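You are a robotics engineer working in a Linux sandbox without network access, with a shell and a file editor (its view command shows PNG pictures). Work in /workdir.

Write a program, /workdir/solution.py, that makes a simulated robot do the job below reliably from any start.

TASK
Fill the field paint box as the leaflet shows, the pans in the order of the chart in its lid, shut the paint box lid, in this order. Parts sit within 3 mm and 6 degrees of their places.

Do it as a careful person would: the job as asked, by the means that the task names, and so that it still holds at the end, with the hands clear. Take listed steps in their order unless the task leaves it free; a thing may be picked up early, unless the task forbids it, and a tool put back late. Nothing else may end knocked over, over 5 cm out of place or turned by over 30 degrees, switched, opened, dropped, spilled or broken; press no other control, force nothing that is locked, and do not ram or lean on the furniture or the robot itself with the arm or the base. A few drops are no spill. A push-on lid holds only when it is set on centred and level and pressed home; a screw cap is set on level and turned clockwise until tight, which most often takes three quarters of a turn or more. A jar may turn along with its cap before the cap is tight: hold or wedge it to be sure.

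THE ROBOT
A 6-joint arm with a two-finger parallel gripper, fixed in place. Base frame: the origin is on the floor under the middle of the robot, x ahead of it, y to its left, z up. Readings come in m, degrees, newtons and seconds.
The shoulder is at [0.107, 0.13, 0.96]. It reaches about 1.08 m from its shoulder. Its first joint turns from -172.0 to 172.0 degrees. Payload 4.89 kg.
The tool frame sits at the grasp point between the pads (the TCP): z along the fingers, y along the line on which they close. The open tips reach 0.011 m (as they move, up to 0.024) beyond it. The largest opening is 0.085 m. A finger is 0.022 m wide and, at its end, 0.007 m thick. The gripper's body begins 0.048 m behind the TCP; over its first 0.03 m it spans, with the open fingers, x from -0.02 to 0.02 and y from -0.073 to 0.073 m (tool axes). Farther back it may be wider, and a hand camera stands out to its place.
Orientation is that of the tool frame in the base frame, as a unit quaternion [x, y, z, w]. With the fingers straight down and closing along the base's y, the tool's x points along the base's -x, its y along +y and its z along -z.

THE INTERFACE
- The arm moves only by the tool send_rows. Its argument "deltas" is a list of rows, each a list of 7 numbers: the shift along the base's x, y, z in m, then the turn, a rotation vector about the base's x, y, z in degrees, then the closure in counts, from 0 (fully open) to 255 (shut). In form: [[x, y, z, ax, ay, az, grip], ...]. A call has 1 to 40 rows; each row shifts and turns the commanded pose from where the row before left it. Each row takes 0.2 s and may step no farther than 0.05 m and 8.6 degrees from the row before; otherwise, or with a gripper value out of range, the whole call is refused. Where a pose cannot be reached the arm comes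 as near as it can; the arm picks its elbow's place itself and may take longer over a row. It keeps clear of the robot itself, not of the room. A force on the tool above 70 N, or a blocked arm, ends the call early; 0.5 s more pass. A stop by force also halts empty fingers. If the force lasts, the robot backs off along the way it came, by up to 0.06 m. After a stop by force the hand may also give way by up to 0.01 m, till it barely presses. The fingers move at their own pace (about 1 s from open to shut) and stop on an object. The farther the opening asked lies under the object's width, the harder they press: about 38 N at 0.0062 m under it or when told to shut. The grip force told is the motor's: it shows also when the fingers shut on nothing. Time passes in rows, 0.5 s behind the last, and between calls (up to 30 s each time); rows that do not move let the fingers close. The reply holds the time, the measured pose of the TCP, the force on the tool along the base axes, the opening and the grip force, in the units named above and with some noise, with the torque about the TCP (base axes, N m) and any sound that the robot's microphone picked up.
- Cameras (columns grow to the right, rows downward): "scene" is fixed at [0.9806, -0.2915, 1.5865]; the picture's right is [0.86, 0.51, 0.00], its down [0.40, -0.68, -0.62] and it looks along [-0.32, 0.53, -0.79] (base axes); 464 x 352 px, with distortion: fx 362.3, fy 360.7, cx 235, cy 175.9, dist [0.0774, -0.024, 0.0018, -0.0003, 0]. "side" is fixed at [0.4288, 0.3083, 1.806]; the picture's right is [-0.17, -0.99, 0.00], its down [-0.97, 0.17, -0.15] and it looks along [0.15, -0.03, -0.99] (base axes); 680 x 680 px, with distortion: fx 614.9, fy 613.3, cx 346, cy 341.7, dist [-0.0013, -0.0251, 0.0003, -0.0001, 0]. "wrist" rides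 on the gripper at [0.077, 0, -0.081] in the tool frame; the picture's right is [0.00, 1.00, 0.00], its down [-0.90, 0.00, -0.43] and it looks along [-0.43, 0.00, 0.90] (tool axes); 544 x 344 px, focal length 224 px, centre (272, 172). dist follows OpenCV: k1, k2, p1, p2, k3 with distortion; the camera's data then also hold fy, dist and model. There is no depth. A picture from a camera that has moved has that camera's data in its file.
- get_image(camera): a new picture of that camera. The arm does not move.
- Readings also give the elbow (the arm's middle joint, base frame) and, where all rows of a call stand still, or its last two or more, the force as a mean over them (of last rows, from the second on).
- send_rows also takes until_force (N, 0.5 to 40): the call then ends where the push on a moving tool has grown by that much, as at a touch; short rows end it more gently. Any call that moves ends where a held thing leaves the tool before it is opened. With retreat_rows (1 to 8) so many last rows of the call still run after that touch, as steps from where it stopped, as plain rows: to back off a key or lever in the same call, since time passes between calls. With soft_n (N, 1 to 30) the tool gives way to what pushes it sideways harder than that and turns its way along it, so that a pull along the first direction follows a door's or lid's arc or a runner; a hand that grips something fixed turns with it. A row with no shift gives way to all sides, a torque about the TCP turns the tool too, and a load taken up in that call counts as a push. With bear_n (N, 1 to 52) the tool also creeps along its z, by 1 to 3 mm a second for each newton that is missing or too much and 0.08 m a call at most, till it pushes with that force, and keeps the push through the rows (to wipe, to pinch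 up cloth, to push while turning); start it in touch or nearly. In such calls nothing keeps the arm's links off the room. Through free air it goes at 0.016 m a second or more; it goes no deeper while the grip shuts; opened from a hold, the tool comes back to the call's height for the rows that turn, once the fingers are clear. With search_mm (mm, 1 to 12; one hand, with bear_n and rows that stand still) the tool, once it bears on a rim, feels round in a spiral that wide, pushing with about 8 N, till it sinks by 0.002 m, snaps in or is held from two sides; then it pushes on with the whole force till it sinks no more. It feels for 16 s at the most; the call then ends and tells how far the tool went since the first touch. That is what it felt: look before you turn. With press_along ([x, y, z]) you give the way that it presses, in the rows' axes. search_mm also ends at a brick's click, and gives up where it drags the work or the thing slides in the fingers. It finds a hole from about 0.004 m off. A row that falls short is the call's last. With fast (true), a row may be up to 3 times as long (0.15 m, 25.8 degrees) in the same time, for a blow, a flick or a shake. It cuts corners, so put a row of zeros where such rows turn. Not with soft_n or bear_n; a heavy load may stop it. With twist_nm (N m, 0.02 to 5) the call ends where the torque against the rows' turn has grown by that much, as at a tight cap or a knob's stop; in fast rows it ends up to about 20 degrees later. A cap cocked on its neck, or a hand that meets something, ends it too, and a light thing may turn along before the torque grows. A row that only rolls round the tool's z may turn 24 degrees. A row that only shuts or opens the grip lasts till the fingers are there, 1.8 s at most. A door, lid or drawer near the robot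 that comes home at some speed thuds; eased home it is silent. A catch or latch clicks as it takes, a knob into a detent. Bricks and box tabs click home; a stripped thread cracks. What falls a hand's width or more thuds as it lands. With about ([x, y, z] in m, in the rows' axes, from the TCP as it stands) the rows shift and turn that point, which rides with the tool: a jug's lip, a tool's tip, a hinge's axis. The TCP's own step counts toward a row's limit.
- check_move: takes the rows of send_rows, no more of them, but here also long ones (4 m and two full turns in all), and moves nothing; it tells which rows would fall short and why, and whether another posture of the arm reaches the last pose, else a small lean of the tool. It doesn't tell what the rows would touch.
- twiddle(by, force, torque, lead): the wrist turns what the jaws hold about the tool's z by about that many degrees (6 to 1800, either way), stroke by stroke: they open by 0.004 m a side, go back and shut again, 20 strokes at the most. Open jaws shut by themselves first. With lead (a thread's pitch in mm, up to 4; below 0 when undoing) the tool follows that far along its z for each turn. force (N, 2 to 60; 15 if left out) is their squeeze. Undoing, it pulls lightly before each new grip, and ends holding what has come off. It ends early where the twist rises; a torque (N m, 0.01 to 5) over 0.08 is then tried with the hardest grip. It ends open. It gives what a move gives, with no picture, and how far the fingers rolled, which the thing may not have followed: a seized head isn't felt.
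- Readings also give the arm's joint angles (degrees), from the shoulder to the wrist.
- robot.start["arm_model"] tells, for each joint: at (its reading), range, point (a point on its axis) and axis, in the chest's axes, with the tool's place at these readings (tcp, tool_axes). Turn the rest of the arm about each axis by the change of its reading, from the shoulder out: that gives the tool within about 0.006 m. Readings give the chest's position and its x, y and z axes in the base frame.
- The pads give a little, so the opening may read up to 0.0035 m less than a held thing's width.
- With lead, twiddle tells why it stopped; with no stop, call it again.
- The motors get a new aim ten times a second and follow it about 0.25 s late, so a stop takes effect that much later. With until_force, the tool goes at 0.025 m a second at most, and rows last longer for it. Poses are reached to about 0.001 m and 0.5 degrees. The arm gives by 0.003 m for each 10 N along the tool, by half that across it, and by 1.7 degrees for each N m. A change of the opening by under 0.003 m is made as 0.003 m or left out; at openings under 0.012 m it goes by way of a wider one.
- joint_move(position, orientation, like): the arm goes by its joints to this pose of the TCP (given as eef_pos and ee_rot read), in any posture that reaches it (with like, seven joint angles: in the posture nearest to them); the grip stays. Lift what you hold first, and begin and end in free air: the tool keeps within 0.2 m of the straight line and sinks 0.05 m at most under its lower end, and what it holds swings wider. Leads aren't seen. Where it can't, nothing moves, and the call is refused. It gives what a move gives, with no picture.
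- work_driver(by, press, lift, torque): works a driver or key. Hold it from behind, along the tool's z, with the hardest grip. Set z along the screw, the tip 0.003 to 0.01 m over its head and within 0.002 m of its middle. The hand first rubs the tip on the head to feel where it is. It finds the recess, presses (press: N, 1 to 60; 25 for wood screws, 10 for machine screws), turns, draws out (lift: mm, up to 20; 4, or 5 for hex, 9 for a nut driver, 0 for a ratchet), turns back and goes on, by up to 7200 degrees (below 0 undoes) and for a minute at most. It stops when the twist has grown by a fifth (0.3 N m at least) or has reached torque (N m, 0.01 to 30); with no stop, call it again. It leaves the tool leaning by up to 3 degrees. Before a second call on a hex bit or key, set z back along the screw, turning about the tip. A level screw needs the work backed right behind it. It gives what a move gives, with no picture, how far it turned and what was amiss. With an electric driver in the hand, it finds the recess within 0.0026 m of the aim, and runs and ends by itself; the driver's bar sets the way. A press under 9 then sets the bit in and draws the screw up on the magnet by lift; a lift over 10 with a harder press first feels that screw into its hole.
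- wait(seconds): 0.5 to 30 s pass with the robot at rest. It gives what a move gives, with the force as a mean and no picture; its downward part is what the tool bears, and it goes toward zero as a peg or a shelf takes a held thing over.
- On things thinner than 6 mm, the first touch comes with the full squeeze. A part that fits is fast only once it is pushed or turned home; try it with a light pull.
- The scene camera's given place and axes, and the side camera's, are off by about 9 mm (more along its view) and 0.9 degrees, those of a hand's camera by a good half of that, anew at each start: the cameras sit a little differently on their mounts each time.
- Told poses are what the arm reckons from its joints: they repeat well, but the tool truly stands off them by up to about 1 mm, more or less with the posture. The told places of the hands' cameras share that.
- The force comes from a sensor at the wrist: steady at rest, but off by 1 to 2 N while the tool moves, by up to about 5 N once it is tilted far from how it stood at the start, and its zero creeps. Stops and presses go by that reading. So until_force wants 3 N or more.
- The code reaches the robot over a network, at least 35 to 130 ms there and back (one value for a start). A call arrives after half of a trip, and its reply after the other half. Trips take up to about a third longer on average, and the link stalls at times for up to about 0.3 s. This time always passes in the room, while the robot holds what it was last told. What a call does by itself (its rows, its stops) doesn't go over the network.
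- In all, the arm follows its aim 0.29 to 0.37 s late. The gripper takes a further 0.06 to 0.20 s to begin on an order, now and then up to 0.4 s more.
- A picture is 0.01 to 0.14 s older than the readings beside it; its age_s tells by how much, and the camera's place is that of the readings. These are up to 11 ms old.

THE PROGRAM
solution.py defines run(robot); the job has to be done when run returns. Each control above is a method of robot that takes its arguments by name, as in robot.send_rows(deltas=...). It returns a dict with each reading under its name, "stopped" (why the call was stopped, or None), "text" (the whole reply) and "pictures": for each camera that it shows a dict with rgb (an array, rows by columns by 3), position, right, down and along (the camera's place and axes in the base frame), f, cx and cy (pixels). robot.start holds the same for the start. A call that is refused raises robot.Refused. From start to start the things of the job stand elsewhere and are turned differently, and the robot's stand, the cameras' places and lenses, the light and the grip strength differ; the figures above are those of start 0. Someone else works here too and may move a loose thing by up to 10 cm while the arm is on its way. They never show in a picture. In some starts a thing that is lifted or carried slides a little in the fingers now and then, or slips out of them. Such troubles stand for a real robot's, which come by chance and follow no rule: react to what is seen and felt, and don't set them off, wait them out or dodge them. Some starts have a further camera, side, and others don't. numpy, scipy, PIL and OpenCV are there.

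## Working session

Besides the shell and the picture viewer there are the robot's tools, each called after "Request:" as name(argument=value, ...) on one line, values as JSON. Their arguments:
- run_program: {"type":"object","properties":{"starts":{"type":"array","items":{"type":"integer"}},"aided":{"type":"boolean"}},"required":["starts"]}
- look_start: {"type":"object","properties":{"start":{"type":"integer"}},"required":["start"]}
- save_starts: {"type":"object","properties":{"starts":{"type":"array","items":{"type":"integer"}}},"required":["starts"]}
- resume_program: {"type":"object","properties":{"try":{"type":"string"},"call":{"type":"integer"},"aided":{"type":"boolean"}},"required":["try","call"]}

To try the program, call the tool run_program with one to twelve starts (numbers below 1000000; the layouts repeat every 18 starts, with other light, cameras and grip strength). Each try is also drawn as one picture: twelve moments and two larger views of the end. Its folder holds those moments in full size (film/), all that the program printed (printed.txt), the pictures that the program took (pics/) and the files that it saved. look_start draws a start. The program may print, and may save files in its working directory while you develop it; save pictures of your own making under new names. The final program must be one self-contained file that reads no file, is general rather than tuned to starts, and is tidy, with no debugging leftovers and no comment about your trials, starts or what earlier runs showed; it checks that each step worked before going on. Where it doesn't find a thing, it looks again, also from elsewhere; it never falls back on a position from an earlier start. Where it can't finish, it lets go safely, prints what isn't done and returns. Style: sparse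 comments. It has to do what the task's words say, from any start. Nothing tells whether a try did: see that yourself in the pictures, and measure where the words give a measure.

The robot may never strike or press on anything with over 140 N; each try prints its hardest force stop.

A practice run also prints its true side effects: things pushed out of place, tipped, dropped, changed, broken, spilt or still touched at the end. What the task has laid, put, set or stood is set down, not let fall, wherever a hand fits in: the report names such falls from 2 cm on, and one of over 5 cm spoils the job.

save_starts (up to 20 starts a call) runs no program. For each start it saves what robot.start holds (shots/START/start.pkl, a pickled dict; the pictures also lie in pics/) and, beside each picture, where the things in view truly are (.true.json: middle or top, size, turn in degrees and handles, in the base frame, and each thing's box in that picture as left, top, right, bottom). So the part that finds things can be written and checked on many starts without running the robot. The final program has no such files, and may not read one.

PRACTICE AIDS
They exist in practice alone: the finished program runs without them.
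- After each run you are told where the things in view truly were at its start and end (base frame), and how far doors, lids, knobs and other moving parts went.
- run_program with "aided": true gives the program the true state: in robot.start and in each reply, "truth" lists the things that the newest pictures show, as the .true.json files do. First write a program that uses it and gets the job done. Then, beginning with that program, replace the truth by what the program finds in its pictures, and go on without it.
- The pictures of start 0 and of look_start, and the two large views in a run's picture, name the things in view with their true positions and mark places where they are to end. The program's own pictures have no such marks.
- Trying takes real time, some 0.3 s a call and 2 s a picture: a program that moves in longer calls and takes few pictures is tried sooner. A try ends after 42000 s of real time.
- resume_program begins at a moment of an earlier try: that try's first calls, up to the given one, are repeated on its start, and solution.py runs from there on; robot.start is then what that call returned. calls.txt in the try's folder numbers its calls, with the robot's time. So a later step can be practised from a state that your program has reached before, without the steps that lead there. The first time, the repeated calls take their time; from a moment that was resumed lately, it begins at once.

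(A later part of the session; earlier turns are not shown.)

```bash
cd /workdir && cat src/p8_hand.py src/p9_job.py
```

```text
# ---------------------------------------------------------------- picking up and setting down

STEEPEST, RELEASE, HOVER = 66.0, 3.6, 15.0
STAGES = [(s * x, y) for s in (-1, 1) for x in range(170, 291, 30) for y in range(-100, 51, 30)]
NUDGES = [(0, 0), (-0.8, 0), (0.8, 0), (0, -0.8), (0, 0.8), (-1.6, 0), (1.6, 0)]
BENDS = sorted(itertools.product((0, 12, -12, 25, -25), (0, 5, -5, 10, -10)), key=lambda b: abs(b[0]) + 3 * abs(b[1]))
SLIDING, IN_FINGERS = (3, 3, 0.05, 0.02, 0.02, 4), (0.3, 2, 2, 4, 1, 1)

Pick = collections.namedtuple("Pick", "T up rise opening cost")
Transfer = collections.namedtuple("Transfer", "grip pick stage")


class Hand:
    """Plans and makes the transfer of one thing, to its seat or to a stage for a new grip."""

    def __init__(self, bench):
        self.bench, self.arm, self.plan = bench, bench.arm, bench.plan
        self.hold = self.bias = self.taken_at = self.way_back = self.width = self.widths = None
        self.blocked = []

    def effort(self, T):
        stretch, _, roll, _ = self.arm.solve(T)
        return 0.1 * lean(T) + 400 * max(0, stretch[0] - 0.975) + 0.2 * max(0, abs(roll[0]) - 150)

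    def way_in(self, thing, T, width):
        """How the fingers can get round the thing to pose T, and away with it; or None."""
        plan, skip = self.plan, [thing]
        if lean(T) > STEEPEST or not self.arm.reaches(T)[0] or plan.room(T, width, skip=skip, fingers=0.5)[0] < 0:
            return None
        load = moved(thing.blocks(), inv(T))
        lift = plan.hover(T, CARRY_HEIGHT, width, load)[2, 3] - T[2, 3]
        upright = unit(Z - T[2, 1] * T[:3, 1])
        for up, extra in itertools.product([upright] + [-T[:3, 2]] * bool(between(upright, -T[:3, 2]) > 5), (16, 10, 6)):
            rise = max(lift, 20) / up[2]
            path = np.array([shift(*d * up) @ T for d in np.linspace(0, rise, 6)])
            if self.arm.reaches(path, STRETCHED).all():
                room = plan.room(path, width + extra, skip=skip, fingers=0.5).min()
                if room > 0 and plan.room(path[2:], width, load, skip, -0.5).min() > 0:
                    return Pick(T, up, rise, width + extra, self.effort(T) - 0.4 * extra - 2 * min(room, 3))
        return None

    def way_out(self, thing, goal, hold, width, drops, margin=0.3):
        """The cost of letting go over the goal, and the lowest tool pose for it; or None."""
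        for drop in drops:
            T = shift(z=drop) @ goal @ inv(hold)
            path = np.array([shift(z=z) @ T for z in (0, 5, 10, 20, 30)])
            if lean(T) > STEEPEST or not self.arm.reaches(path).all():
                return None
            room = min(self.plan.room(path, gap, skip=[thing], fingers=margin, body=2).min()
                       for gap in (width, width + RELEASE))
            if room > 0:
                return self.effort(T) + 2 * drop - 3 * min(room, 2), T
        return None

    def has_routes(self, thing, grip, pick, goal):
        above, load = shift(*pick.rise * pick.up) @ pick.T, moved(thing.solids, inv(grip.T))
        over = self.plan.hover(shift(z=HOVER + thing.drops[-1]) @ goal @ grip.T, 21, grip.width, load)
        return (self.plan.route(above, over, grip.width, load, [thing]) is not None
                and self.plan.route(self.arm.aimed, above, pick.opening) is not None)

    def to_seat(self, thing):
        seat, options = self.bench.seat(thing), []
        for grip in thing.grips():
            out = self.way_out(thing, seat, inv(grip.T), grip.width, thing.drops)
            if out:
                cost = grip.cost + out[0] + 0.02 * norm((out[1] @ self.arm.rig.mount)[:2, 3])
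                options += [(cost + 0.3 * lean(thing.T @ A @ grip.T), grip, A) for A in thing.alike]
        roll_now, found = self.arm.solve(self.arm.aimed)[2][0], []
        for cost, grip, A in sorted(options, key=lambda o: o[0]):
            pick = self.way_in(thing, thing.T @ A @ grip.T, grip.width) if len(found) < 24 else None
            if pick:
                rolls = self.arm.solve([pick.T, seat @ grip.T])[2]
                cost += pick.cost + 0.01 * (abs(rolls[0] - roll_now) + abs(rolls[1] - rolls[0]))
                found.append((cost, grip, pick))
        return next((Transfer(grip, pick, None) for _, grip, pick in sorted(found, key=lambda f: f[0])[:5]
                     if self.has_routes(thing, grip, pick, seat)), None)

    def stages(self, thing):
        """Free spots on the mat, best first."""
        others = [b for b in self.bench.obstacles([thing]) if b.corners()[:, 2].max() > 1]
        spots = np.array([(x, y, 5.0) for x, y in STAGES])
        free = np.min([b.distance(spots) for b in others], 0) - norm(thing.half[:2])
        costs = 0.03 * norm(spots - thing.at, axis=1) - np.minimum(free, 45)
        costs += sum(60 * (norm(spots[:, :2] - spot, axis=1) < 45) for spot in self.blocked)
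        costs += 600 * np.maximum(0, self.arm.solve([tool_pose(p + 40 * Z, 0) for p in spots])[0] - 0.93)
        return [spots[i, :2] for i in np.argsort(costs) if free[i] > 6][:6]

    def stage_for(self, thing, resting, spots, hold, width, origin):
        """Where, and turned which way, the thing can be set down in that resting pose; or None."""
        def cost(S):
            return self.effort(S @ inv(hold)) + 0.03 * norm(rotvec(S @ inv(origin @ hold)))

        stages = (S for spot in spots for S in sorted((flat(*spot, 0, a) @ resting for a in range(0, 360, 30)), key=cost))
        return next((S for S in stages if self.way_out(thing, S, hold, width, Thing.drops) and self.handy(thing, S)), None)

    def reachable_grips(self, thing, grips, skew, roll):
        """Those grips that have room when the hand is that far askew, each with the tool's pose."""
        upwards, found = thing.lying()[0][2, :3], []
        for width in {g.width for g in grips}:
            some = [g for g in grips if g.width == width and (45 + 9 * abs(roll)) * g.cost < 2500]
            poses = np.reshape([thing.T @ turn(upwards, skew) @ turn(np.cross(upwards, g.T[:3, 1]), roll) @ g.T
                                for g in some], (-1, 4, 4))
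            near = np.flatnonzero(self.arm.reaches(poses)) if some else []
            if len(near):
                room = self.plan.room(poses[near], width + 6, skip=[thing], fingers=0.5)
                found += [(some[i], poses[i]) for i in near[room > 0]]
        return found

    def to_stage(self, thing):
        """A transfer to a free spot on the mat, from where the thing is nearer to being stowed."""
        spots, loose = self.stages(thing), [g for g in thing.loose_grips() if lean(thing.T @ g.T) < STEEPEST]
        for bend in BENDS if thing.skews else BENDS[:1]:
            reachable = self.reachable_grips(thing, loose, *bend)
            for resting in thing.restings():
                options = [(g.cost + 0.006 * (lean(T) ** 2 + lean(resting @ g.T) ** 2), g, T) for g, T in reachable
                           if lean(resting @ g.T) < STEEPEST - 2]
                tries = 0
                for _, grip, T in sorted(options, key=lambda o: o[0]):
                    if any(bend):
                        grip = grip._replace(width=2 * thing.half @ abs(T[:3, 1] @ thing.T[:3, :3]))
                    hand = moved(finger_blocks(grip.width) + HAND_BODY, resting @ grip.T)
                    pick = lowest(hand) > -1 and self.way_in(thing, T, grip.width)
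                    if pick:
                        stage = self.stage_for(thing, resting, spots, inv(grip.T), grip.width, T)
                        if stage is not None and self.has_routes(thing, grip, pick, stage):
                            return Transfer(grip, pick, stage)
                        tries += 1
                        if tries == 4:
                            break
        return None

    def handy(self, thing, stage):
        """Whether the next grip will have room there."""
        there = type(thing)(stage)
        if type(thing) is Pan and there.upper_face:
            return True
        level = shift(*there.at) @ there.lying()[0]
        poses = np.array([level @ A @ g.T for g in thing.grips()[:2] for A in thing.alike[:12]])
        return (self.arm.reaches(poses, 0.985)
                & (self.plan.room(poses, thing.grips()[0].width + 16, skip=[thing]) > 0)).any()

    def take(self, thing, transfer, views):
        """Check that the thing is still there, grip it and lift it."""
        arm, pick, screens = self.arm, transfer.pick, self.bench.screens()
        if not self.plan.travel(shift(*pick.rise * pick.up) @ pick.T, pick.opening):
            raise Trouble("there is no way to it")
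        view, again = arm.look(), copy.copy(thing)
        if not thing.level:
            again.refine([view, *views], screens, (2, 2, 2, 2, 2, 2))
        again.refine([view], screens, SLIDING)
        log("pregrasp", again.fit, again.at - thing.at, rotvec(again.T @ inv(thing.T)))
        if again.fit < thing.sure - 0.2 or norm(again.at - thing.at) > 6:
            raise Trouble("it is not where it was")
        spin = rotvec(again.T @ inv(thing.T))[2]
        T, thing.T = shift(*again.at) @ turn(Z, spin) @ shift(*-thing.at) @ pick.T, again.T
        self.way_back = shift(*pick.rise * pick.up) @ T
        if not (arm.settle(shift(*15 * pick.up) @ T, 0.7) and arm.move(T, stride=3, until_force=TOUCH)):
            raise Trouble("the fingers met something")
        self.close_on(thing, transfer.grip.width)
        if not self.holding():
            arm.grip(pick.opening)
            raise Trouble("the grip did not hold")
        thing.held, thing.stowed = True, False
        self.learn_hold(thing)
        self.taken_at = thing.T
        if not arm.move(self.way_back, stride=8):
            raise Trouble("it could not be lifted")
        self.way_back = None

    def close_on(self, thing, width):
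        """Shut the fingers; a thing that is taken askew may turn square to them."""
        arm = self.arm
        across = thing.T[:3, :3].T @ arm.pose[:3, 1]
        square = np.eye(3)[abs(across).argmax()] * np.sign(across)
        least = min(width, 2 * thing.half @ abs(square)) if thing.skews else width
        arm.grip(least - thing.squeeze)
        log("gripped", arm.gap, arm.squeeze, arm.force, width, least)
        self.width, self.widths = width, (max(arm.opening - 1.5, 0.5 * least), width + 3)
        if thing.skews and arm.gap < least + 1.5:
            self.width, thing.T = least, thing.T @ swing(square, across)

    def holding(self):
        return self.arm.squeeze > 1.5 and self.widths[0] < self.arm.gap < self.widths[1]

    def fit_held(self, thing, view, hold, slack):
        """The thing's place in the fingers according to the view, or None."""
        tool, other = self.arm.pose, copy.copy(thing)
        other.T = tool @ hold
        other.refine([view], moved(finger_blocks(self.arm.gap), tool), slack, (6, 3, 2, 2), flat(0, 0, 0, bearing(tool[:3, 1])))
        log("held", other.fit, (inv(tool) @ other.T - hold)[:3, 3], rotvec(inv(tool) @ other.T @ inv(hold)), self.arm.gap, self.arm.squeeze)
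        return inv(tool) @ other.T if other.fit > thing.sure - 0.2 else None

    def learn_hold(self, thing):
        """Before the thing is lifted, see how it looks in the fingers; slides are judged against that."""
        view, hold = self.arm.look(), inv(self.arm.pose) @ thing.T
        self.hold = shift(y=-hold[1, 3]) @ hold
        shoved = self.fit_held(thing, view, self.hold, (0.3, 3, 0.05, 0.02, 0.02, 1))
        if shoved is not None and norm((shoved - self.hold)[:3, 3]) > 1.5:
            self.hold = shoved
        seen = self.fit_held(thing, view, self.hold, IN_FINGERS)
        self.bias = np.eye(4) if seen is None else inv(seen) @ self.hold
        thing.T = self.arm.pose @ self.hold

    def see_held(self, thing):
        """A view in which the thing's place in the fingers is checked."""
        view = self.arm.look()
        if not self.holding():
            raise Trouble("it slipped out")
        before = self.hold @ inv(self.bias)
        seen = self.fit_held(thing, view, before, IN_FINGERS)
        if seen is not None:
            sight = unit((before - self.arm.rig.mount)[:3, 3])
            change = norm(np.cross((seen - before)[:3, 3], sight)), norm(rotvec(seen @ inv(before)))
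            if np.greater(change, thing.tremor).any():
                self.hold = seen @ self.bias
                log("SLID")
        thing.T = self.arm.pose @ self.hold
        return view

    def release_pose(self, thing, grip, stage):
        """The tool's pose for letting go, and the thing's after that. A slight tilt is left to right itself."""
        goal, drops = (self.bench.seat(thing), thing.drops) if stage is None else (stage, Thing.drops)
        held = goal @ grip.T @ self.hold
        goal = min((goal @ A for A in thing.alike), key=lambda G: norm(rotvec(held @ inv(G))))
        tilt = rotvec(held @ inv(goal)) * (1, 1, 0)
        for margin, allowed in itertools.product((0.3, -0.7, -2), (thing.tremor[1], 10 if stage is None else 25)):
            G = shift(*goal[:3, 3]) @ turn(unit(tilt), min(norm(tilt), allowed)) @ attitude(goal)
            G = shift(z=lowest(moved(thing.solids, goal)) - lowest(moved(thing.solids, G))) @ G
            out = self.way_out(thing, G, self.hold, self.width, drops, margin)
            if out:
                log("drop", (out[1] @ self.hold)[2, 3] - goal[2, 3], margin, tilt)
                return out[1], goal
        raise Trouble("it sits badly in the fingers")

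    def put(self, thing, grip, stage):
        """Carry the held thing to the stage, or else to its seat, lower it and let go."""
        arm, load = self.arm, moved(thing.solids, self.hold)
        T, goal = self.release_pose(thing, grip, stage)
        above = self.plan.hover(shift(z=HOVER) @ T, 21, self.width, load)
        if not self.plan.travel(above, load=load, gap=self.width):
            raise Trouble("there is no way to carry it")
        for nudge in NUDGES if stage is None else NUDGES[:1]:
            view = self.see_held(thing)
            if stage is None:
                self.bench.track(view)
            T, goal = self.release_pose(thing, grip, stage)
            T, entry = shift(*nudge) @ T, thing.entry - ((T @ self.hold)[2, 3] - goal[2, 3])
            self.way_back = shift(z=HOVER) @ T
            if self.lower(T, entry) < (np.clip(entry - 1.5, 1.2, 2.2) if stage is None else 5.5):
                break
            arm.move(self.way_back, above, stride=8)
        else:
            self.blocked.append(goal[:2, 3])
            raise Trouble("it does not go down")
        arm.grip(max(arm.gap, self.width) + RELEASE + 0.6)
        thing.held, thing.T, self.way_back = False, goal, None
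        arm.move(shift(z=30) @ T, stride=8)

    def lower(self, T, entry):
        """Go down to T, which lies entry below where the thing may catch. Gives how far above it was held up."""
        arm = self.arm
        touched = not arm.settle(shift(z=max(entry, 0) + 2.5) @ T)
        if not touched:
            arm.move(arm.aimed, rest=4)
            free = arm.force
            touched = not arm.move(T, stride=1.2, rest=5, until_force=TOUCH) or arm.force[2] > free[2] + 2
            log("down", touched, arm.force - free, (arm.pose - T)[:3, 3], entry)
        short = arm.pose[2, 3] - T[2, 3]
        if touched:
            arm.move(shift(z=short + 0.4) @ T)
        if not self.holding():
            raise Trouble("it slipped out")
        return short * touched

    def nudge(self, rod, seat):
        """Roll or drag a rod towards the middle of its bay, under the shut finger tips."""
        arm, off = self.arm, apply(inv(seat), rod.at)
        way = np.clip(-off[1] * rod.gearing, -8, 8) * Y if abs(off[1]) > abs(off[0]) else -off[0] * X
        start = off * (1, 1, 0) + rod.crest - way / 4
        start[1] = max(start[1], -2.6 - min(way[1], 0))
        poses = [seat @ tool_pose(start + tip_reach(0) * Z, yaw) for yaw in (0, 180)]
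        T = min(poses, key=lambda T: abs(arm.solve(T)[2][0]))
        if not self.plan.travel(shift(z=HOVER) @ T, 0):
            raise Trouble("there is no way to it")
        self.way_back = shift(z=HOVER) @ T
        arm.settle(shift(z=4) @ T)
        if any(push > 2.5 for push in arm.creep(T, 2.5, 0.5, 3.5)):
            log("nudge", off, way, arm.pose[2, 3] - T[2, 3], arm.force)
            arm.move(shift(*way) @ arm.aimed, stride=0.8, until_force=12)
        arm.move(shift(z=3) @ arm.aimed, stride=0.8)
        arm.move(shift(z=HOVER) @ arm.aimed, stride=8)
        self.way_back = None

    def recover(self):
        """After a failed step: get clear, and set down what is still held."""
        arm, thing = self.arm, next((t for t in self.bench.things if t.held), None)
        for _ in range(4):
            back, self.way_back = self.way_back, None
            arm.move(arm.aimed if back is None else back, stride=8)
            if not (thing and thing.held and self.holding()):
                break
            try:
                self.see_held(thing)
                resting = shift(z=thing.lying()[1]) @ thing.lying()[0]
                stage = self.stage_for(thing, resting, self.stages(thing), self.hold, self.width, arm.pose)
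                self.put(thing, Grip(inv(self.hold), self.width, 0), self.taken_at if stage is None else stage)
            except Trouble as trouble:
                log("TROUBLE in recover", trouble)
        if thing and thing.held:
            if self.holding():
                self.let_go(thing)
            thing.held, thing.T = False, arm.pose @ self.hold
            thing.T[2, 3] = max(self.bench.levels(thing.at)) + thing.rise
            self.bench.last_seen[type(thing), thing.colour] = thing.at
            arm.move(self.plan.hover(arm.aimed, 45, arm.gap), stride=8, until_force=TOUCH)

    def let_go(self, thing):
        """Lower the thing onto whatever is below, and open."""
        arm = self.arm
        arm.move(shift(z=-MAT_THICK - lowest(moved(thing.solids, arm.pose @ self.hold))) @ arm.aimed,
                 stride=2, until_force=TOUCH)
        arm.grip(max(arm.gap, self.width) + RELEASE + 0.6)


# ---------------------------------------------------------------- the job

STEPS = [(Holder, None), *[(Pan, k) for k in range(len(CELLS))], (Cup, None), (Sponge, None), (Brush, None), (Tube, None)]
CENTRED, NEAR_ENOUGH, TOLERANCE, STRAIGHT_ENOUGH = 1.4, 2.4, 3.0, 5.0
FORK, LAST_ANGLE, FIRM_PRESS, HARDEST_PRESS, CLEAR_HEIGHT = 34.0, 5.7, 12.0, 48.0, 150.0


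def name_of(kind, colour):
    return kind.name if colour is None else f"{kind.name} {colour + 1}"


class Job:
    def __init__(self, robot):
        self.arm = Arm(robot)
        self.bench = Bench(self.arm)
        self.hand, self.shut = Hand(self.bench), False

    def sits_well(self, thing):
        distance, angle = thing.misfit(self.bench.seat(thing))
        return thing.fit > thing.sure - 0.2 and distance < NEAR_ENOUGH and angle < STRAIGHT_ENOUGH

    def gauge(self, thing, view):
        bench, thing.stowed = self.bench, True
        bench.track(view)
        thing.gauge(view, bench.screens(), bench.seat(thing))
        thing.stowed = self.sits_well(thing)
        log("verify", thing.fit, thing.at - bench.seat(thing)[:3, 3], thing.misfit(bench.seat(thing)))

    def view_down(self, target, distance):
        view = self.bench.look_at(target, distance, lambda d: 200 * abs(d[1]) + 100 * abs(d[0]))
        if view is None:
            raise Trouble("there is no view of the box")
        return view

    def centre(self, rod):
        """Measure a rod in its bay, and nudge it until it lies in the middle."""
        for nudges_left in range(5, -1, -1):
            self.gauge(rod, self.view_down(self.bench.seat(rod)[:3, 3], 150))
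            seat = self.bench.seat(rod)
            rod.stowed = rod.fit > rod.sure and rod.in_bay(seat)
            if not rod.stowed or not nudges_left or rod.misfit(seat)[0] < CENTRED + 0.2 * (5 - nudges_left):
                break
            self.hand.nudge(rod, seat)

    def neighbours(self, thing):
        """The loose things that may be in the fingers' way, nearest first."""
        gaps = {t: clearance(np.eye(4)[None], thing.blocks(), t.blocks(), 60)[0]
                for t in self.bench.things if t is not thing and not t.stowed}
        return sorted((t for t in gaps if gaps[t] < 35), key=gaps.get)

    def advance(self, thing, views):
        """One transfer that brings the thing to its seat, or nearer to that."""
        hand, named = self.hand, type(thing) is not Pan or thing.colour is not None
        if isinstance(thing, Rod) and thing.in_bay(self.bench.seat(thing)):
            return self.centre(thing)
        thing.stowed = named and self.sits_well(thing)
        if thing.stowed:
            return
        transfer = named and hand.to_seat(thing)
        for other in () if transfer else [thing, *self.neighbours(thing)]:
            thing, transfer = other, hand.to_stage(other)
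            if transfer:
                break
        if not transfer:
            raise Trouble("it cannot be gripped")
        log("plan", thing.name, thing.colour, lean(transfer.pick.T), transfer.grip.width, transfer.pick.opening, transfer.stage is not None and transfer.stage[:3, 3])
        hand.take(thing, transfer, views)
        hand.put(thing, transfer.grip, transfer.stage)
        if transfer.stage is None and isinstance(thing, Rod):
            self.centre(thing)
        elif transfer.stage is None:
            self.arm.grip(min(self.arm.gap + 20, 55))
            self.gauge(thing, self.arm.look())

    def stow(self, kind, colour):
        troubles = collections.Counter()
        for _ in range(16):
            try:
                thing, views = self.bench.inspect(kind, colour)
                log("==", kind.name, colour, thing and (thing.colour, thing.at, thing.fit, thing.seen, thing.level, between(thing.T[:3, 2], Z)))
                if thing and thing.colour in (colour, None):
                    self.advance(thing, views)
                    if thing.stowed:
                        return
            except Trouble as trouble:
                log("TROUBLE", trouble)
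                self.hand.recover()
                troubles[str(trouble)] += 1
                if max(troubles.values()) == 5:
                    break
        log("TROUBLE gave up")
        print(f"The {name_of(kind, colour)} could not be stowed:", "; ".join(troubles) or "it does not sit in its place")

    def fork_pose(self, angle, yaw):
        """The open fingers astride the lid's free edge."""
        edge_middle = apply(self.bench.box @ lid_pose(angle), (0, 19 - 2 * BOX_Y, LID_DEPTH / 2))
        return (shift(*edge_middle) @ attitude(self.bench.box) @ turn(X, np.clip(80 - angle, 0, 40))
                @ tool_pose((0, 0, 0), yaw) @ shift(z=-tip_reach(FORK)))

    def lower_lid(self):
        """Push the lid over its dead point, and let it down on the front finger."""
        arm, bench = self.arm, self.bench
        ways = [[self.fork_pose(a, yaw) for a in np.linspace(bench.lid_angle, LAST_ANGLE, 40)] for yaw in (0, 180)]
        way = min(ways, key=lambda w: abs(arm.solve(w)[2]).max())
        if not (bench.plan.travel(shift(z=40) @ way[0], FORK) and arm.move(way[0], stride=5, until_force=TOUCH)):
            raise Trouble("the lid's edge was not reached")
        if not arm.send(way, until_force=10):
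            raise Trouble("the lid met something")
        arm.move(shift(y=-16) @ way[-1], stride=2)
        arm.move(shift(y=-26, z=45) @ way[-1])
        bench.lid_angle = 0.0

    def press_lid(self):
        """Press on the lid's front until its catch has clicked and it sinks no more."""
        arm, clicked = self.arm, False
        arm.grip(0)
        yaw = 0 if arm.pose[0, 0] < 0 else 180
        top = self.bench.box @ tool_pose((0, 12 - BOX_Y, BOX_TOP + LID_DEPTH + tip_reach(0)), yaw)
        arm.move(shift(z=30) @ top)
        for push in arm.creep(top, 7, 1.5, 18):
            clicked |= "click" in arm.heard
            log("press", 0, arm.pose[2, 3] - top[2, 3], push, arm.heard)
            if push > (FIRM_PRESS if clicked else HARDEST_PRESS):
                break
        self.shut = arm.pose[2, 3] - top[2, 3] < (2.2 if clicked else 1.0)
        arm.move(shift(z=CLEAR_HEIGHT) @ top)

    def check_box(self):
        """Look over all that has been stowed."""
        bench = self.bench
        views = [self.view_down((x, -15, 10), 170) for x in (-45, 55)]
        for view in views:
            bench.track(view)
        for thing in bench.things:
            if thing.stowed and type(thing) is not Holder:
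                thing.gauge(min(views, key=lambda v: norm(v.eye - thing.at)), bench.screens(), bench.seat(thing))
                thing.stowed = self.sits_well(thing)
                log("final", thing.name, thing.colour, thing.fit, thing.at - bench.seat(thing)[:3, 3], thing.stowed)
        log("box", bench.box[:3, 3], rotvec(bench.box))

    def steps_left(self):
        things = [self.bench.get(*step) for step in STEPS]
        return [step for step, thing in zip(STEPS, things) if not (thing and thing.stowed)]

    def fill(self):
        for step in self.steps_left():
            self.stow(*step)
            if STEPS[0] in self.steps_left():
                raise Trouble("the holder is not in the box")

    def work(self):
        self.bench.take_stock()
        log("stock", len(self.bench.things), self.bench.leaflet.T[:3, 3])
        self.fill()
        self.check_box()
        self.fill()
        if not self.steps_left():
            self.lower_lid()
            self.press_lid()

    def report(self):
        undone = [name_of(*step) for step in self.steps_left()]
        undone += [f"centring the {t.name}" for t in self.bench.things
                   if t.stowed and t.misfit(self.bench.seat(t))[0] > TOLERANCE]
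        undone += ["shutting the lid"] * (not self.shut)
        print(f"Not done: {', '.join(undone)}." if undone else "The box is filled and shut.")


def run(robot):
    job = Job(robot)
    try:
        job.work()
    except (Trouble, robot.Refused) as trouble:
        print("Stopped:", trouble)
        job.hand.recover()
    job.report()
```

```bash
cd /workdir && cat src/p4_things.py
```

```text
# ---------------------------------------------------------------- the loose things

Grip = collections.namedtuple("Grip", "T width cost")
FROM_ABOVE = turn(Y, 180)


def grip_at(T, width, pitch, depth, offset=0.0, cost=0.0):
    """The jaws close along T's y; the tips, pitched from T's z, pass its origin by depth."""
    return Grip(T @ turn(Y, pitch) @ shift(offset, 0, depth - tip_reach(width)), width, cost)


class Thing:
    """A loose part.

    rise is how high its frame is over a level support, drops are the heights from which it may
    be let go, and tremor is the shift and the turn in the fingers that a view cannot tell apart.
    """

    name, half, rise, sure, squeeze = "", np.zeros(3), 0.0, 0.7, 3.0
    slack, reaches = (6, 6, 5, 12, 12, 12), (5, 3, 2)
    alike = [np.eye(4), turn(Z, 180)]
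    drops, entry = (0.6, 1.2, 2.0, 3.0), BOX_TOP - BOX_FLOOR
    colour, skews, tremor = None, False, (1.2, 4.0)

    def __init__(self, T):
        self.T, self.fit, self.seen, self.eye = T, 0.0, 0, None
        self.level = self.held = self.stowed = False

    @property
    def at(self):
        return self.T[:3, 3]

    @property
    def in_box(self):
        return max(abs(self.at[:2]) - (BOX_X, BOX_Y)) < 0

    @property
    def lowest(self):
        return lowest(self.blocks())

    @property
    def merit(self):
        return self.fit + 0.04 * min(self.seen, 3) + 0.04 * self.level

    @property
    def solids(self):
        return [Block(np.eye(4), self.half)]

    def blocks(self):
        return moved(self.solids, self.T)

    def refine(self, views, screens, slack=None, reaches=None, axes=np.eye(4)):
        """Fit the pose to the views that show it; fit then tells how well they agree."""
        views = [v for v in views if self.held or v.sees(self.at + 0.5 * self.half.max() * RING, screens).mean() > 0.4]
        views = sorted(views, key=lambda v: norm(v.eye - self.at))[:4]
        views = [v for v in views if norm(v.eye - self.at) < max(400, 1.3 * norm(views[0].eye - self.at))]
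        self.fit, self.seen, self.level = 0.0, len(views), False
        if views:
            self.eye, T, back = views[0].eye, self.T, inv(self.T)
            cameras, pivot = [inv(v.pose) for v in views], frame(self.at, *axes[:3, :3].T)
            items = [(v, self.shape(apply(back, v.eye)), moved(screens, back), not self.held) for v in views]

            def place(x):
                self.T = pivot @ twist(x) @ inv(pivot) @ T
                return [camera @ self.T for camera in cameras]

            slack = slack or np.multiply(self.slack, (1, 1, 0.15 if len(views) == 1 else 1, 1, 1, 1))
            found = align(place, items, slack, reaches or self.reaches)[1]
            self.fit = share(found, 0.5 * len(items[0][1].points))
        return self

    def gauge(self, view, screens, seat):
        """Measure where it lies in its seat."""
        self.refine([view], screens, (3, 3, 0.1, 1, 1, 4))

    def view_cost(self, direction, earlier):
        """How little a view from that direction adds to those from the earlier ones."""
        return sum(3 * max(0, 35 - between(direction, e)) for e in earlier)

    def misfit(self, goal):
        """How far, and by what angle, it is from that pose."""
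        return norm(self.at - goal[:3, 3]), min(norm(rotvec(inv(goal) @ self.T @ A)) for A in self.alike)

    def check(self, views, screens):
        """Whether its colours bear out what its edges say."""
        return True

    def lying(self):
        """The nearest level attitude, and its height over the support."""
        return swing(self.T[:3, 2], Z) @ attitude(self.T), self.rise

    def rest_on(self, levels, views, screens):
        """Take it to lie flat on one of these levels, unless the views say otherwise."""
        R, rise = self.lying()
        z, tilt = min(levels, key=lambda z: abs(z + rise - self.at[2])) + rise, norm(rotvec(R @ inv(self.T)))
        if self.eye is not None and abs(z - self.at[2]) < 9 and tilt < 18:
            other, ray = copy.copy(self), self.at - self.eye
            other.T = shift(*self.at + ray * (z - self.at[2]) / ray[2]) @ R
            other.refine(views, screens, (4, 4, 0.05, 0.02, 0.02, 8), (3, 2))
            if other.fit > self.fit - (0.12 if abs(z - self.at[2]) < 2.5 and tilt < 8 else 0.04):
                self.T, self.fit, self.level = other.T, other.fit, True
        return self

    def restings(self):
        """The ways to set it down for a new grip, the most useful first."""
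        return [shift(z=self.rise)]

    def faces_gripped(self):
        return [(FROM_ABOVE, 2 * self.half[1]), (turn(Z, 90) @ FROM_ABOVE, 2 * self.half[0])]

    def loose_grips(self):
        """Grips by two opposite faces, from any side, rated by how much the pads cover."""
        grips = []
        for T, width in self.faces_gripped():
            face = Block(np.eye(4), abs(self.half @ abs(T[:3, :3])) * (1, 0, 1)).skin(1.5)
            for pitch, depth, offset in itertools.product(range(0, 360, 5), (4.5, 2, -1, -4), (0, 4, -4)):
                x, _, z = apply(turn(Y, -pitch), face).T
                area = 2.0 * ((abs(x - offset) < PAD_HALF) & (z < depth)).sum()
                if area > 45:
                    grips += [grip_at(T @ turn(Z, side), width, sign * pitch, depth, sign * offset, 2500 / area)
                              for side, sign in ((0, 1), (180, -1))]
        return grips


class Holder(Thing):
    name, half, solids, squeeze = "pan holder", np.array([*HOLDER_HALF, 0]), HOLDER.blocks, 4.0
    slack, reaches, sure = (8, 8, 5, 2, 2, 4), (8, 5, 3, 2), 0.6
    alike, drops, tremor = [np.eye(4)], (0.3,), (0.5, 0.7)
    place = shift(-23.3, 12.3, BOX_FLOOR)

    def shape(self, eye):
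        return HOLDER

    @classmethod
    def guesses(cls, view, top, levels):
        white = np.where(abs(top["yellow"] - 100) < 17, top["white"], np.nan)
        for factor in (1.5, 2, 2.6) if np.isfinite(white).any() else ():
            mask = ndimage.binary_closing(white > factor * np.nanpercentile(white, 35), iterations=3)
            for at, yaw in blobs(mask, (150, 185), (105, 140), 40):
                yield cls(flat(*at, wrap(yaw, 180)))

    def grips(self):
        rib = shift(z=CELL_TOP + 1.5) @ FROM_ABOVE
        return [grip_at(rib @ turn(Z, side), 2 * RIB_HALF[1], pitch, -corner_dip(pitch), cost=2 * abs(pitch))
                for side in (0, 180) for pitch in (0, 10, -10, 20, -20)]

    loose_grips = grips


class Cup(Thing):
    name, half, rise, squeeze = "water cup", np.array([18.0, 18.0, 9.0]), 9.0, 2.5
    slack, sure = (5, 5, 5, 10, 10, 0.01), 0.55
    rim = Shape([ring(18.0, 9.0), ring(16.6, 9.0, bright=False)], swells=True)
    solids = [Block(turn(Z, a), (17.4, 4.7, 9)) for a in range(0, 180, 30)]
    alike = [turn(Z, a) for a in range(0, 360, 15)]
    place = shift(83.1, 42.4, BOX_FLOOR + rise)

    def shape(self, eye):
        return self.rim

    @classmethod
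    def guesses(cls, view, top, levels):
        for z in (7, 13, 19):
            white = np.log(view.from_above(z, ())["white"] + 4)
            white = np.float32(np.where(np.isfinite(top["white"] + white), white, 0))
            ridge = np.minimum(cv2.morphologyEx(white, cv2.MORPH_TOPHAT, np.ones((5, 5))), 0.2)
            arcs = [sum(np.roll(ridge, np.int32(np.round(p[:2] / GRID_STEP)), (0, 1)) for p in arc)
                    for arc in np.split(ring(17.3, 0, count=32), 4)]
            merit = (np.min(arcs, 0) + np.mean(arcs, 0)) / (16 * 0.2)
            peaks = np.argwhere((merit == ndimage.maximum_filter(merit, 25)) & (merit > 0.3))
            for v, u in sorted(peaks, key=lambda p: -merit[tuple(p)])[:3]:
                yield cls(shift(*GRID[v, u, :2], z - cls.rise))

    def misfit(self, goal):
        return norm(self.at - goal[:3, 3]), between(self.T[:3, 2], Z)

    def grips(self):
        return [grip_at(A @ FROM_ABOVE, 36, 0, -3.0) for A in self.alike]

    def loose_grips(self):
        return [grip_at(FROM_ABOVE, 36, pitch, depth, cost=10 - depth)
                for pitch in range(-45, 46, 15) for depth in (3, 0, -3)]


class Sponge(Thing):
    name, half, rise, squeeze = "sponge", np.array([17.0, 22.0, 8.5]), 8.5, 12.0
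    reaches, skews = (7, 5, 3, 2), True
    hull = (Block(np.eye(4), half - 2).corners()[:, None] + 2 * unit(Block(np.eye(4), (1, 1, 1)).skin(1))).reshape(-1, 3)
    place = shift(83.1, -17.8, BOX_FLOOR + rise)

    def shape(self, eye):
        return Shape([hull_edges(self.hull, eye)], channel="yellow", swells=True, play=1.5)

    @classmethod
    def guesses(cls, view, top, levels):
        for at, yaw in blobs(top["yellow"] > 148, (36, 68), (27, 56)):
            tilts = [0 * X] + [18 * d for d in (X, -X, Y, -Y)] * (len(levels(at)) > 1)
            for tilt, z, quarter in itertools.product(tilts, levels(at), (90, 0)):
                centre = view.on_level(view.project(at), z + cls.rise + 0.15 * norm(tilt))[0]
                yield cls(shift(*centre) @ turn(tilt) @ turn(Z, yaw + quarter))

    def grips(self):
        return [grip_at(A @ FROM_ABOVE, 44, pitch, 0.5 - corner_dip(pitch), cost=abs(pitch))
                for A in self.alike for pitch in (0, 12, -12)]


class Rod(Thing):
    """A round thing along x. Its bay is too narrow for the fingers, so it is let go at the rim.

    waists are the places to grip it, each with its width. crest is where a finger tip
    presses on it to nudge it, and gearing how much farther the tip then has to go sideways.
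    """

    drops, entry = (7.0, 8.0, 8.5, 9.0, 10.0, 11.0, 12.0), 15.0
    waists, crest, gearing = [], np.zeros(3), 1.0

    def rest_on(self, levels, views, screens):
        return self

    def misfit(self, goal):
        return norm(self.at - goal[:3, 3]), between(self.T[:3, 0], goal[:3, 0])

    def in_bay(self, seat):
        return (abs(self.at - seat[:3, 3]) < (9, 7, 3)).all() and self.misfit(seat)[1] < 12

    def view_cost(self, direction, earlier):
        return super().view_cost(direction, earlier) + 80 * abs(direction @ self.T[:3, 0])

    def restings(self):
        return [shift(z=self.rise) @ turn(X, roll) for roll in (0, 20, -20, 40, -40, 60, -60)]

    def rod_grips(self, waists, rolls, pitches, depths):
        return [grip_at(shift(x) @ turn(X, roll) @ FROM_ABOVE @ turn(Z, side), girth, pitch,
                        depth - 0.8 * corner_dip(min(abs(pitch), 24)), cost=abs(pitch) + 0.3 * abs(x) - depth)
                for (x, girth), roll, pitch, depth, side in itertools.product(waists, rolls, pitches, depths, (0, 180))]

    def grips(self):
        return self.rod_grips(self.waists[:1], [0], (0, 12, -12), [2.0])

    def loose_grips(self):
        return self.rod_grips(self.waists, range(-90, 91, 10), range(-48, 49, 8), (4.0, 2.0))


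class Brush(Rod):
    """Its red half lies towards -x."""

    name, half, rise = "brush", np.array([55.5, 5.5, 5.5]), 5.5
    waists, crest, gearing = [(x, 11.0) for x in (0, 22, -22, 42, -42)], np.array([0, 0, 5.5]), 2.0
    slack, sure = (6, 6, 5, 3, 3, 6), 0.55
    alike = [turn(X, a) for a in range(-50, 51, 10)]
    solids = [Block(turn(X, a), (55.5, 5.1, 2.1)) for a in range(0, 180, 45)]
    place = shift(-44.0, -60.2, BOX_FLOOR + rise)

    def shape(self, eye):
        red, channel = (1, "warm") if self.in_box else (-1, "white")
        return rod_shape([(-55.2, 4.2, 4.2, red), (-53, 5.5, 5.5, red), (0, 5.5, 5.5, 2), (53, 5.5, 5.5, 2),
                          (55.2, 4.2, 4.2, 0)], eye, channel)

    def gauge(self, view, screens, seat):
        """Its flanks mirror the bay's walls, so go by the middle of each half and by their joint."""
        xs, ys = np.arange(-48, 48, 0.5), np.arange(-10, 10.1, 0.25)
        points = apply(seat, np.stack(np.meshgrid(xs, ys, 0), -1)[:, :, 0])
        warm, middles = np.sqrt(sample(view.channels["warm"], view.project(points))), []
        for half in (xs < -10, xs > 10):
            profile = np.median(warm[:, half], 1)
            weight = np.clip((profile - profile.min()) / np.ptp(profile) - 0.3, 0, 0.25)
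            runs = ndimage.label(weight)[0]
            weight *= runs == runs[np.argmax(ndimage.uniform_filter1d(profile, 30) * (weight > 0))]
            middles.append(ys @ weight / weight.sum())
        crest = np.sqrt(sample(view.channels["white"], view.project(points + self.rise * Z)))
        crest = crest[abs(ys - np.mean(middles)) < 2].mean(0)
        joint = xs[np.argmax(ndimage.gaussian_filter1d(crest, 2, order=1) * (abs(xs) < 8))]
        self.T = seat @ flat(joint, np.mean(middles), 0, bearing((58, middles[1] - middles[0])))
        red, metal = (view.colours(apply(self.T, [(s * x, 0, 3) for x in range(8, 50, 4)])) for s in (-1, 1))
        self.fit = np.mean((red[:, 0] > 1.4 * red[:, 1]) & (metal[:, 1] > 2 * red[:, 1]))

    @classmethod
    def guesses(cls, view, top, levels):
        for at, yaw in blobs(top["red"] > 132, (42, 68), (6, 20)):
            for z in (*levels(at), 5.5):
                T = flat(*view.on_level(view.project(at), z + cls.rise)[0], yaw)
                ends = [apply(T, [(s * x, y, 2) for x in range(33, 78, 4) for y in (-2, 0, 2, 9, -9)]) for s in (1, -1)]
                ends = [np.log(view.colours(e).min(1) + 3).reshape(-1, 5) for e in ends]
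                shine = [np.median(e[:, :3].max(1) - e[:, 3:].mean(1)) for e in ends]
                yield cls(T @ turn(Z, 180 * (shine[1] > shine[0])) @ shift(27.7))


class Tube(Rod):
    """Its cap lies towards +x."""

    name, half, rise, squeeze = "paint tube", np.array([35.5, 8.5, 7.0]), 6.0, 2.5
    waists, crest = [(10, 14.0), (27, 12.6)], np.array([0, 0, 6.8])
    slack, reaches, sure = (6, 6, 5, 20, 20, 8), (6, 4, 3, 2), 0.6
    alike = [np.eye(4), turn(X, 180)]
    solids = [Block.span((-35.5, -5), (-8.5, 8.5), (-4, 4))]
    solids += [Block(shift(15) @ turn(X, a), (20.5, 6.5, 2.7)) for a in range(0, 180, 45)]
    place = shift(62.5, -60.2, BOX_FLOOR + rise)

    def shape(self, eye):
        dark = 0 if self.in_box else -1
        return rod_shape([(-35.3, 8.7, 1, 1), (-19.8, 8.2, 3, dark), (18.4, 6.4, 6.4, 1), (21, 6.3, 6.3, dark),
                          (35.6, 6.3, 6.3, 0)], eye)

    def check(self, views, screens):
        view = min(views, key=lambda v: norm(v.eye - self.eye))
        tail, body, cap = (np.median(view.colours(apply(self.T, [(x + d, 0, 0) for d in (-3, 0, 3)])), 0)
                           for x in (-28, 0, 28))
        return body[2] > 1.3 * body[0] and tail.min() > 2 * max(body.min(), cap.min())

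    def loose_grips(self):
        return super().loose_grips() + [
            grip_at(turn(Z, side) @ FROM_ABOVE, 2 * self.half[0], pitch, depth, offset, 35 + abs(offset) - depth)
            for side in (90, -90) for pitch in range(-90, 91, 10) for depth in (4, 2) for offset in (0, 4, -4, 8, -8)]

    @classmethod
    def guesses(cls, view, top, levels):
        blue = np.maximum(top["red"], top["yellow"] - 2)
        for at, yaw in (b for limit in (86, 79) for b in blobs(blue < limit, (30, 58), (8, 24), 5)):
            for roll, z, end in itertools.product((0, 50, -50), levels(at), (0, 180)):
                centre = view.on_level(view.project(at), z + cls.rise)[0]
                yield cls(flat(*centre, yaw + end) @ turn(Y, -3) @ turn(X, roll))


class Pan(Thing):
    """Its paint lies towards +z. colour is its place in the chart, once its tone has been seen."""

    name, half, rise, sure = "paint pan", PAN_HALF, PAN_HALF[2], 0.72
    slack, reaches, drops = (4, 4, 4, 12, 12, 12), (3, 2, 2), (0.6, 1.2, 1.8, 2.4, 3.0, 3.6)
    entry = CELL_TOP - PLATE
    faces = [frame(PAN_HALF * n, u, np.cross(n, u), n) for n, u in ((Z, X), (-Z, X), (X, Z), (-X, Z), (Y, Z), (-Y, Z))]
    sizes = [abs(PAN_HALF @ abs(f[:3, :2])) for f in faces]
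    rims = [np.vstack(outline(f, *s, step=2.2, trim=2)) for f, s in zip(faces, sizes)]
    paint = np.vstack(outline(faces[0], *sizes[0] - PAN_RIM - 0.1, bright=False, step=2.2, trim=2))
    hull = np.array([c - 0.5 * np.sign(c) * (1, 1, 0) * (c[2] < 0) for c in Block(np.eye(4), half).corners()])
    tone, skews, tremor = None, True, (0.5, 8.0)

    @property
    def upper_face(self):
        return int(np.argmax([self.T[2, :3] @ f[:3, 2] + 0.35 * (i == 0) for i, f in enumerate(self.faces)]))

    def shape(self, eye):
        i = self.upper_face
        if self.held:
            # In the hand's shadow, the rim round the paint is too faint.
            rows = hull_edges(self.hull, eye, signed=False)
            return Shape([self.paint, rows[rows[:, 2] < self.half[2] - 0.1]] if eye[2] > 15 else [rows])
        return Shape([self.rims[i]] + [self.paint] * (i == 0), swells=i == 0)

    def lying(self):
        face = self.faces[self.upper_face]
        return swing(self.T[:3, :3] @ face[:3, 2], Z) @ attitude(self.T), norm(face[:3, 3])

    def view_cost(self, direction, earlier):
        cost = super().view_cost(direction, earlier)
        return cost + 60 * (1 - abs(direction @ self.T[:3, 2])) * (self.upper_face > 1)

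    def face_colours(self, i, views, screens):
        """From each view of a face: the colour of its middle, of its rim and of what lies round it."""
        T, size = self.T @ self.faces[i], self.sizes[i]
        middle = apply(T, Block(np.eye(4), (*0.5 * size, 0)).skin(3))
        borders = [apply(T, np.vstack(outline(np.eye(4), *size + d))[:, :3]) for d in (-PAN_RIM / 2, 4)]
        return [(np.median(v.colours(middle), 0), *[np.percentile(v.colours(b), 60, axis=0) for b in borders])
                for v in views if unit(v.eye - self.at) @ T[:3, 2] > 0.35 and v.sees(middle, screens).all()
                and norm(v.eye - self.at) < 1.5 * norm(self.eye - self.at)]

    def check(self, views, screens):
        i = self.upper_face
        seen = self.face_colours(i, views, screens)
        plain = [is_neutral(middle) and middle.min() > 0.85 * rim.min() for middle, rim, _ in seen]
        bright = [max(middle.min(), rim.min()) > 1.2 * ground.min() for middle, rim, ground in seen]
        if not seen or np.mean(bright) < 0.4 or (np.mean(plain) > 0.5) == (i == 0):
            return False
        if i == 0:
            self.tone = np.median([tone_of(middle, rim.max(), 0.035) for middle, rim, _ in seen], 0)
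        elif i > 1:
            self.turn_to_paint(np.median([middle.mean() for middle, _, _ in seen]), views, screens)
        return True

    def turn_to_paint(self, white, views, screens):
        """On its side, tell the paint from the bottom by its stronger or darker colour."""
        signs = []
        for i in (0, 1):
            tones = [tone_of(middle, white, 0.01) for middle, _, _ in self.face_colours(i, views, screens)]
            signs.append(np.median([max(norm(t[:2]) - 0.6, -1.15 - t[2]) for t in tones]) if tones else 0.0)
        if signs[1] > signs[0]:
            self.T = self.T @ turn(self.faces[self.upper_face][:3, 2], 180)

    @classmethod
    def guesses(cls, view, top, levels):
        guesses = []
        for quad in patches(view):
            centre = quad.mean(0)
            at = view.on_level(centre, GRID_HEIGHT)[0]
            v, u = np.int32((at[1::-1] - GRID[0, 0, 1::-1]) / GRID_STEP)
            if not (0 <= v < len(GRID) and 0 <= u < len(GRID[0]) and np.isfinite(top["white"][v, u])):
                continue
            middles = (quad + np.roll(quad, 1, 0)) / 2 - centre
            white = sample(view.channels["white"], [centre + middles * (1 + d / (norm(middles, axis=1) + 0.1))[:, None]
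                                                    for d in (-2.5, 0.8, 1.6, 2.4, 3.2)])
            neutral, kinds = is_neutral(view.colours(at)[0]), []
            if not neutral or (white[1:].max(0) > 1.15 * white[0]).sum() >= 3:
                kinds += [(0, cls.sizes[0] - PAN_RIM / 2)]
            if neutral and (white[1:].min(0) < 0.8 * white[0]).sum() >= 3:
                kinds += [(i, cls.sizes[i]) for i in (1, 2, 4)]
            for (i, size), z in itertools.product(kinds, {*levels(at), np.mean(levels(at))}):
                for misfit, T in face_poses(view, quad, size, z + 2 * norm(cls.faces[i][:3, 3])):
                    guesses.append((misfit, T @ inv(cls.faces[i])))
        return [cls(T) for _, T in sorted(guesses, key=lambda g: g[0])]

    def grips(self):
        return [grip_at(A @ FROM_ABOVE, 30, 0, -1.5) for A in self.alike]

    def faces_gripped(self):
        return super().faces_gripped() + [(turn(X, 90), 2 * self.half[2])]

    def restings(self):
        return [shift(z=norm(self.faces[i][:3, 3])) @ attitude(inv(self.faces[i])) for i in (0, 2, 3, 4, 5, 1)]


KINDS = (Holder, Sponge, Brush, Tube, Cup, Pan)
```

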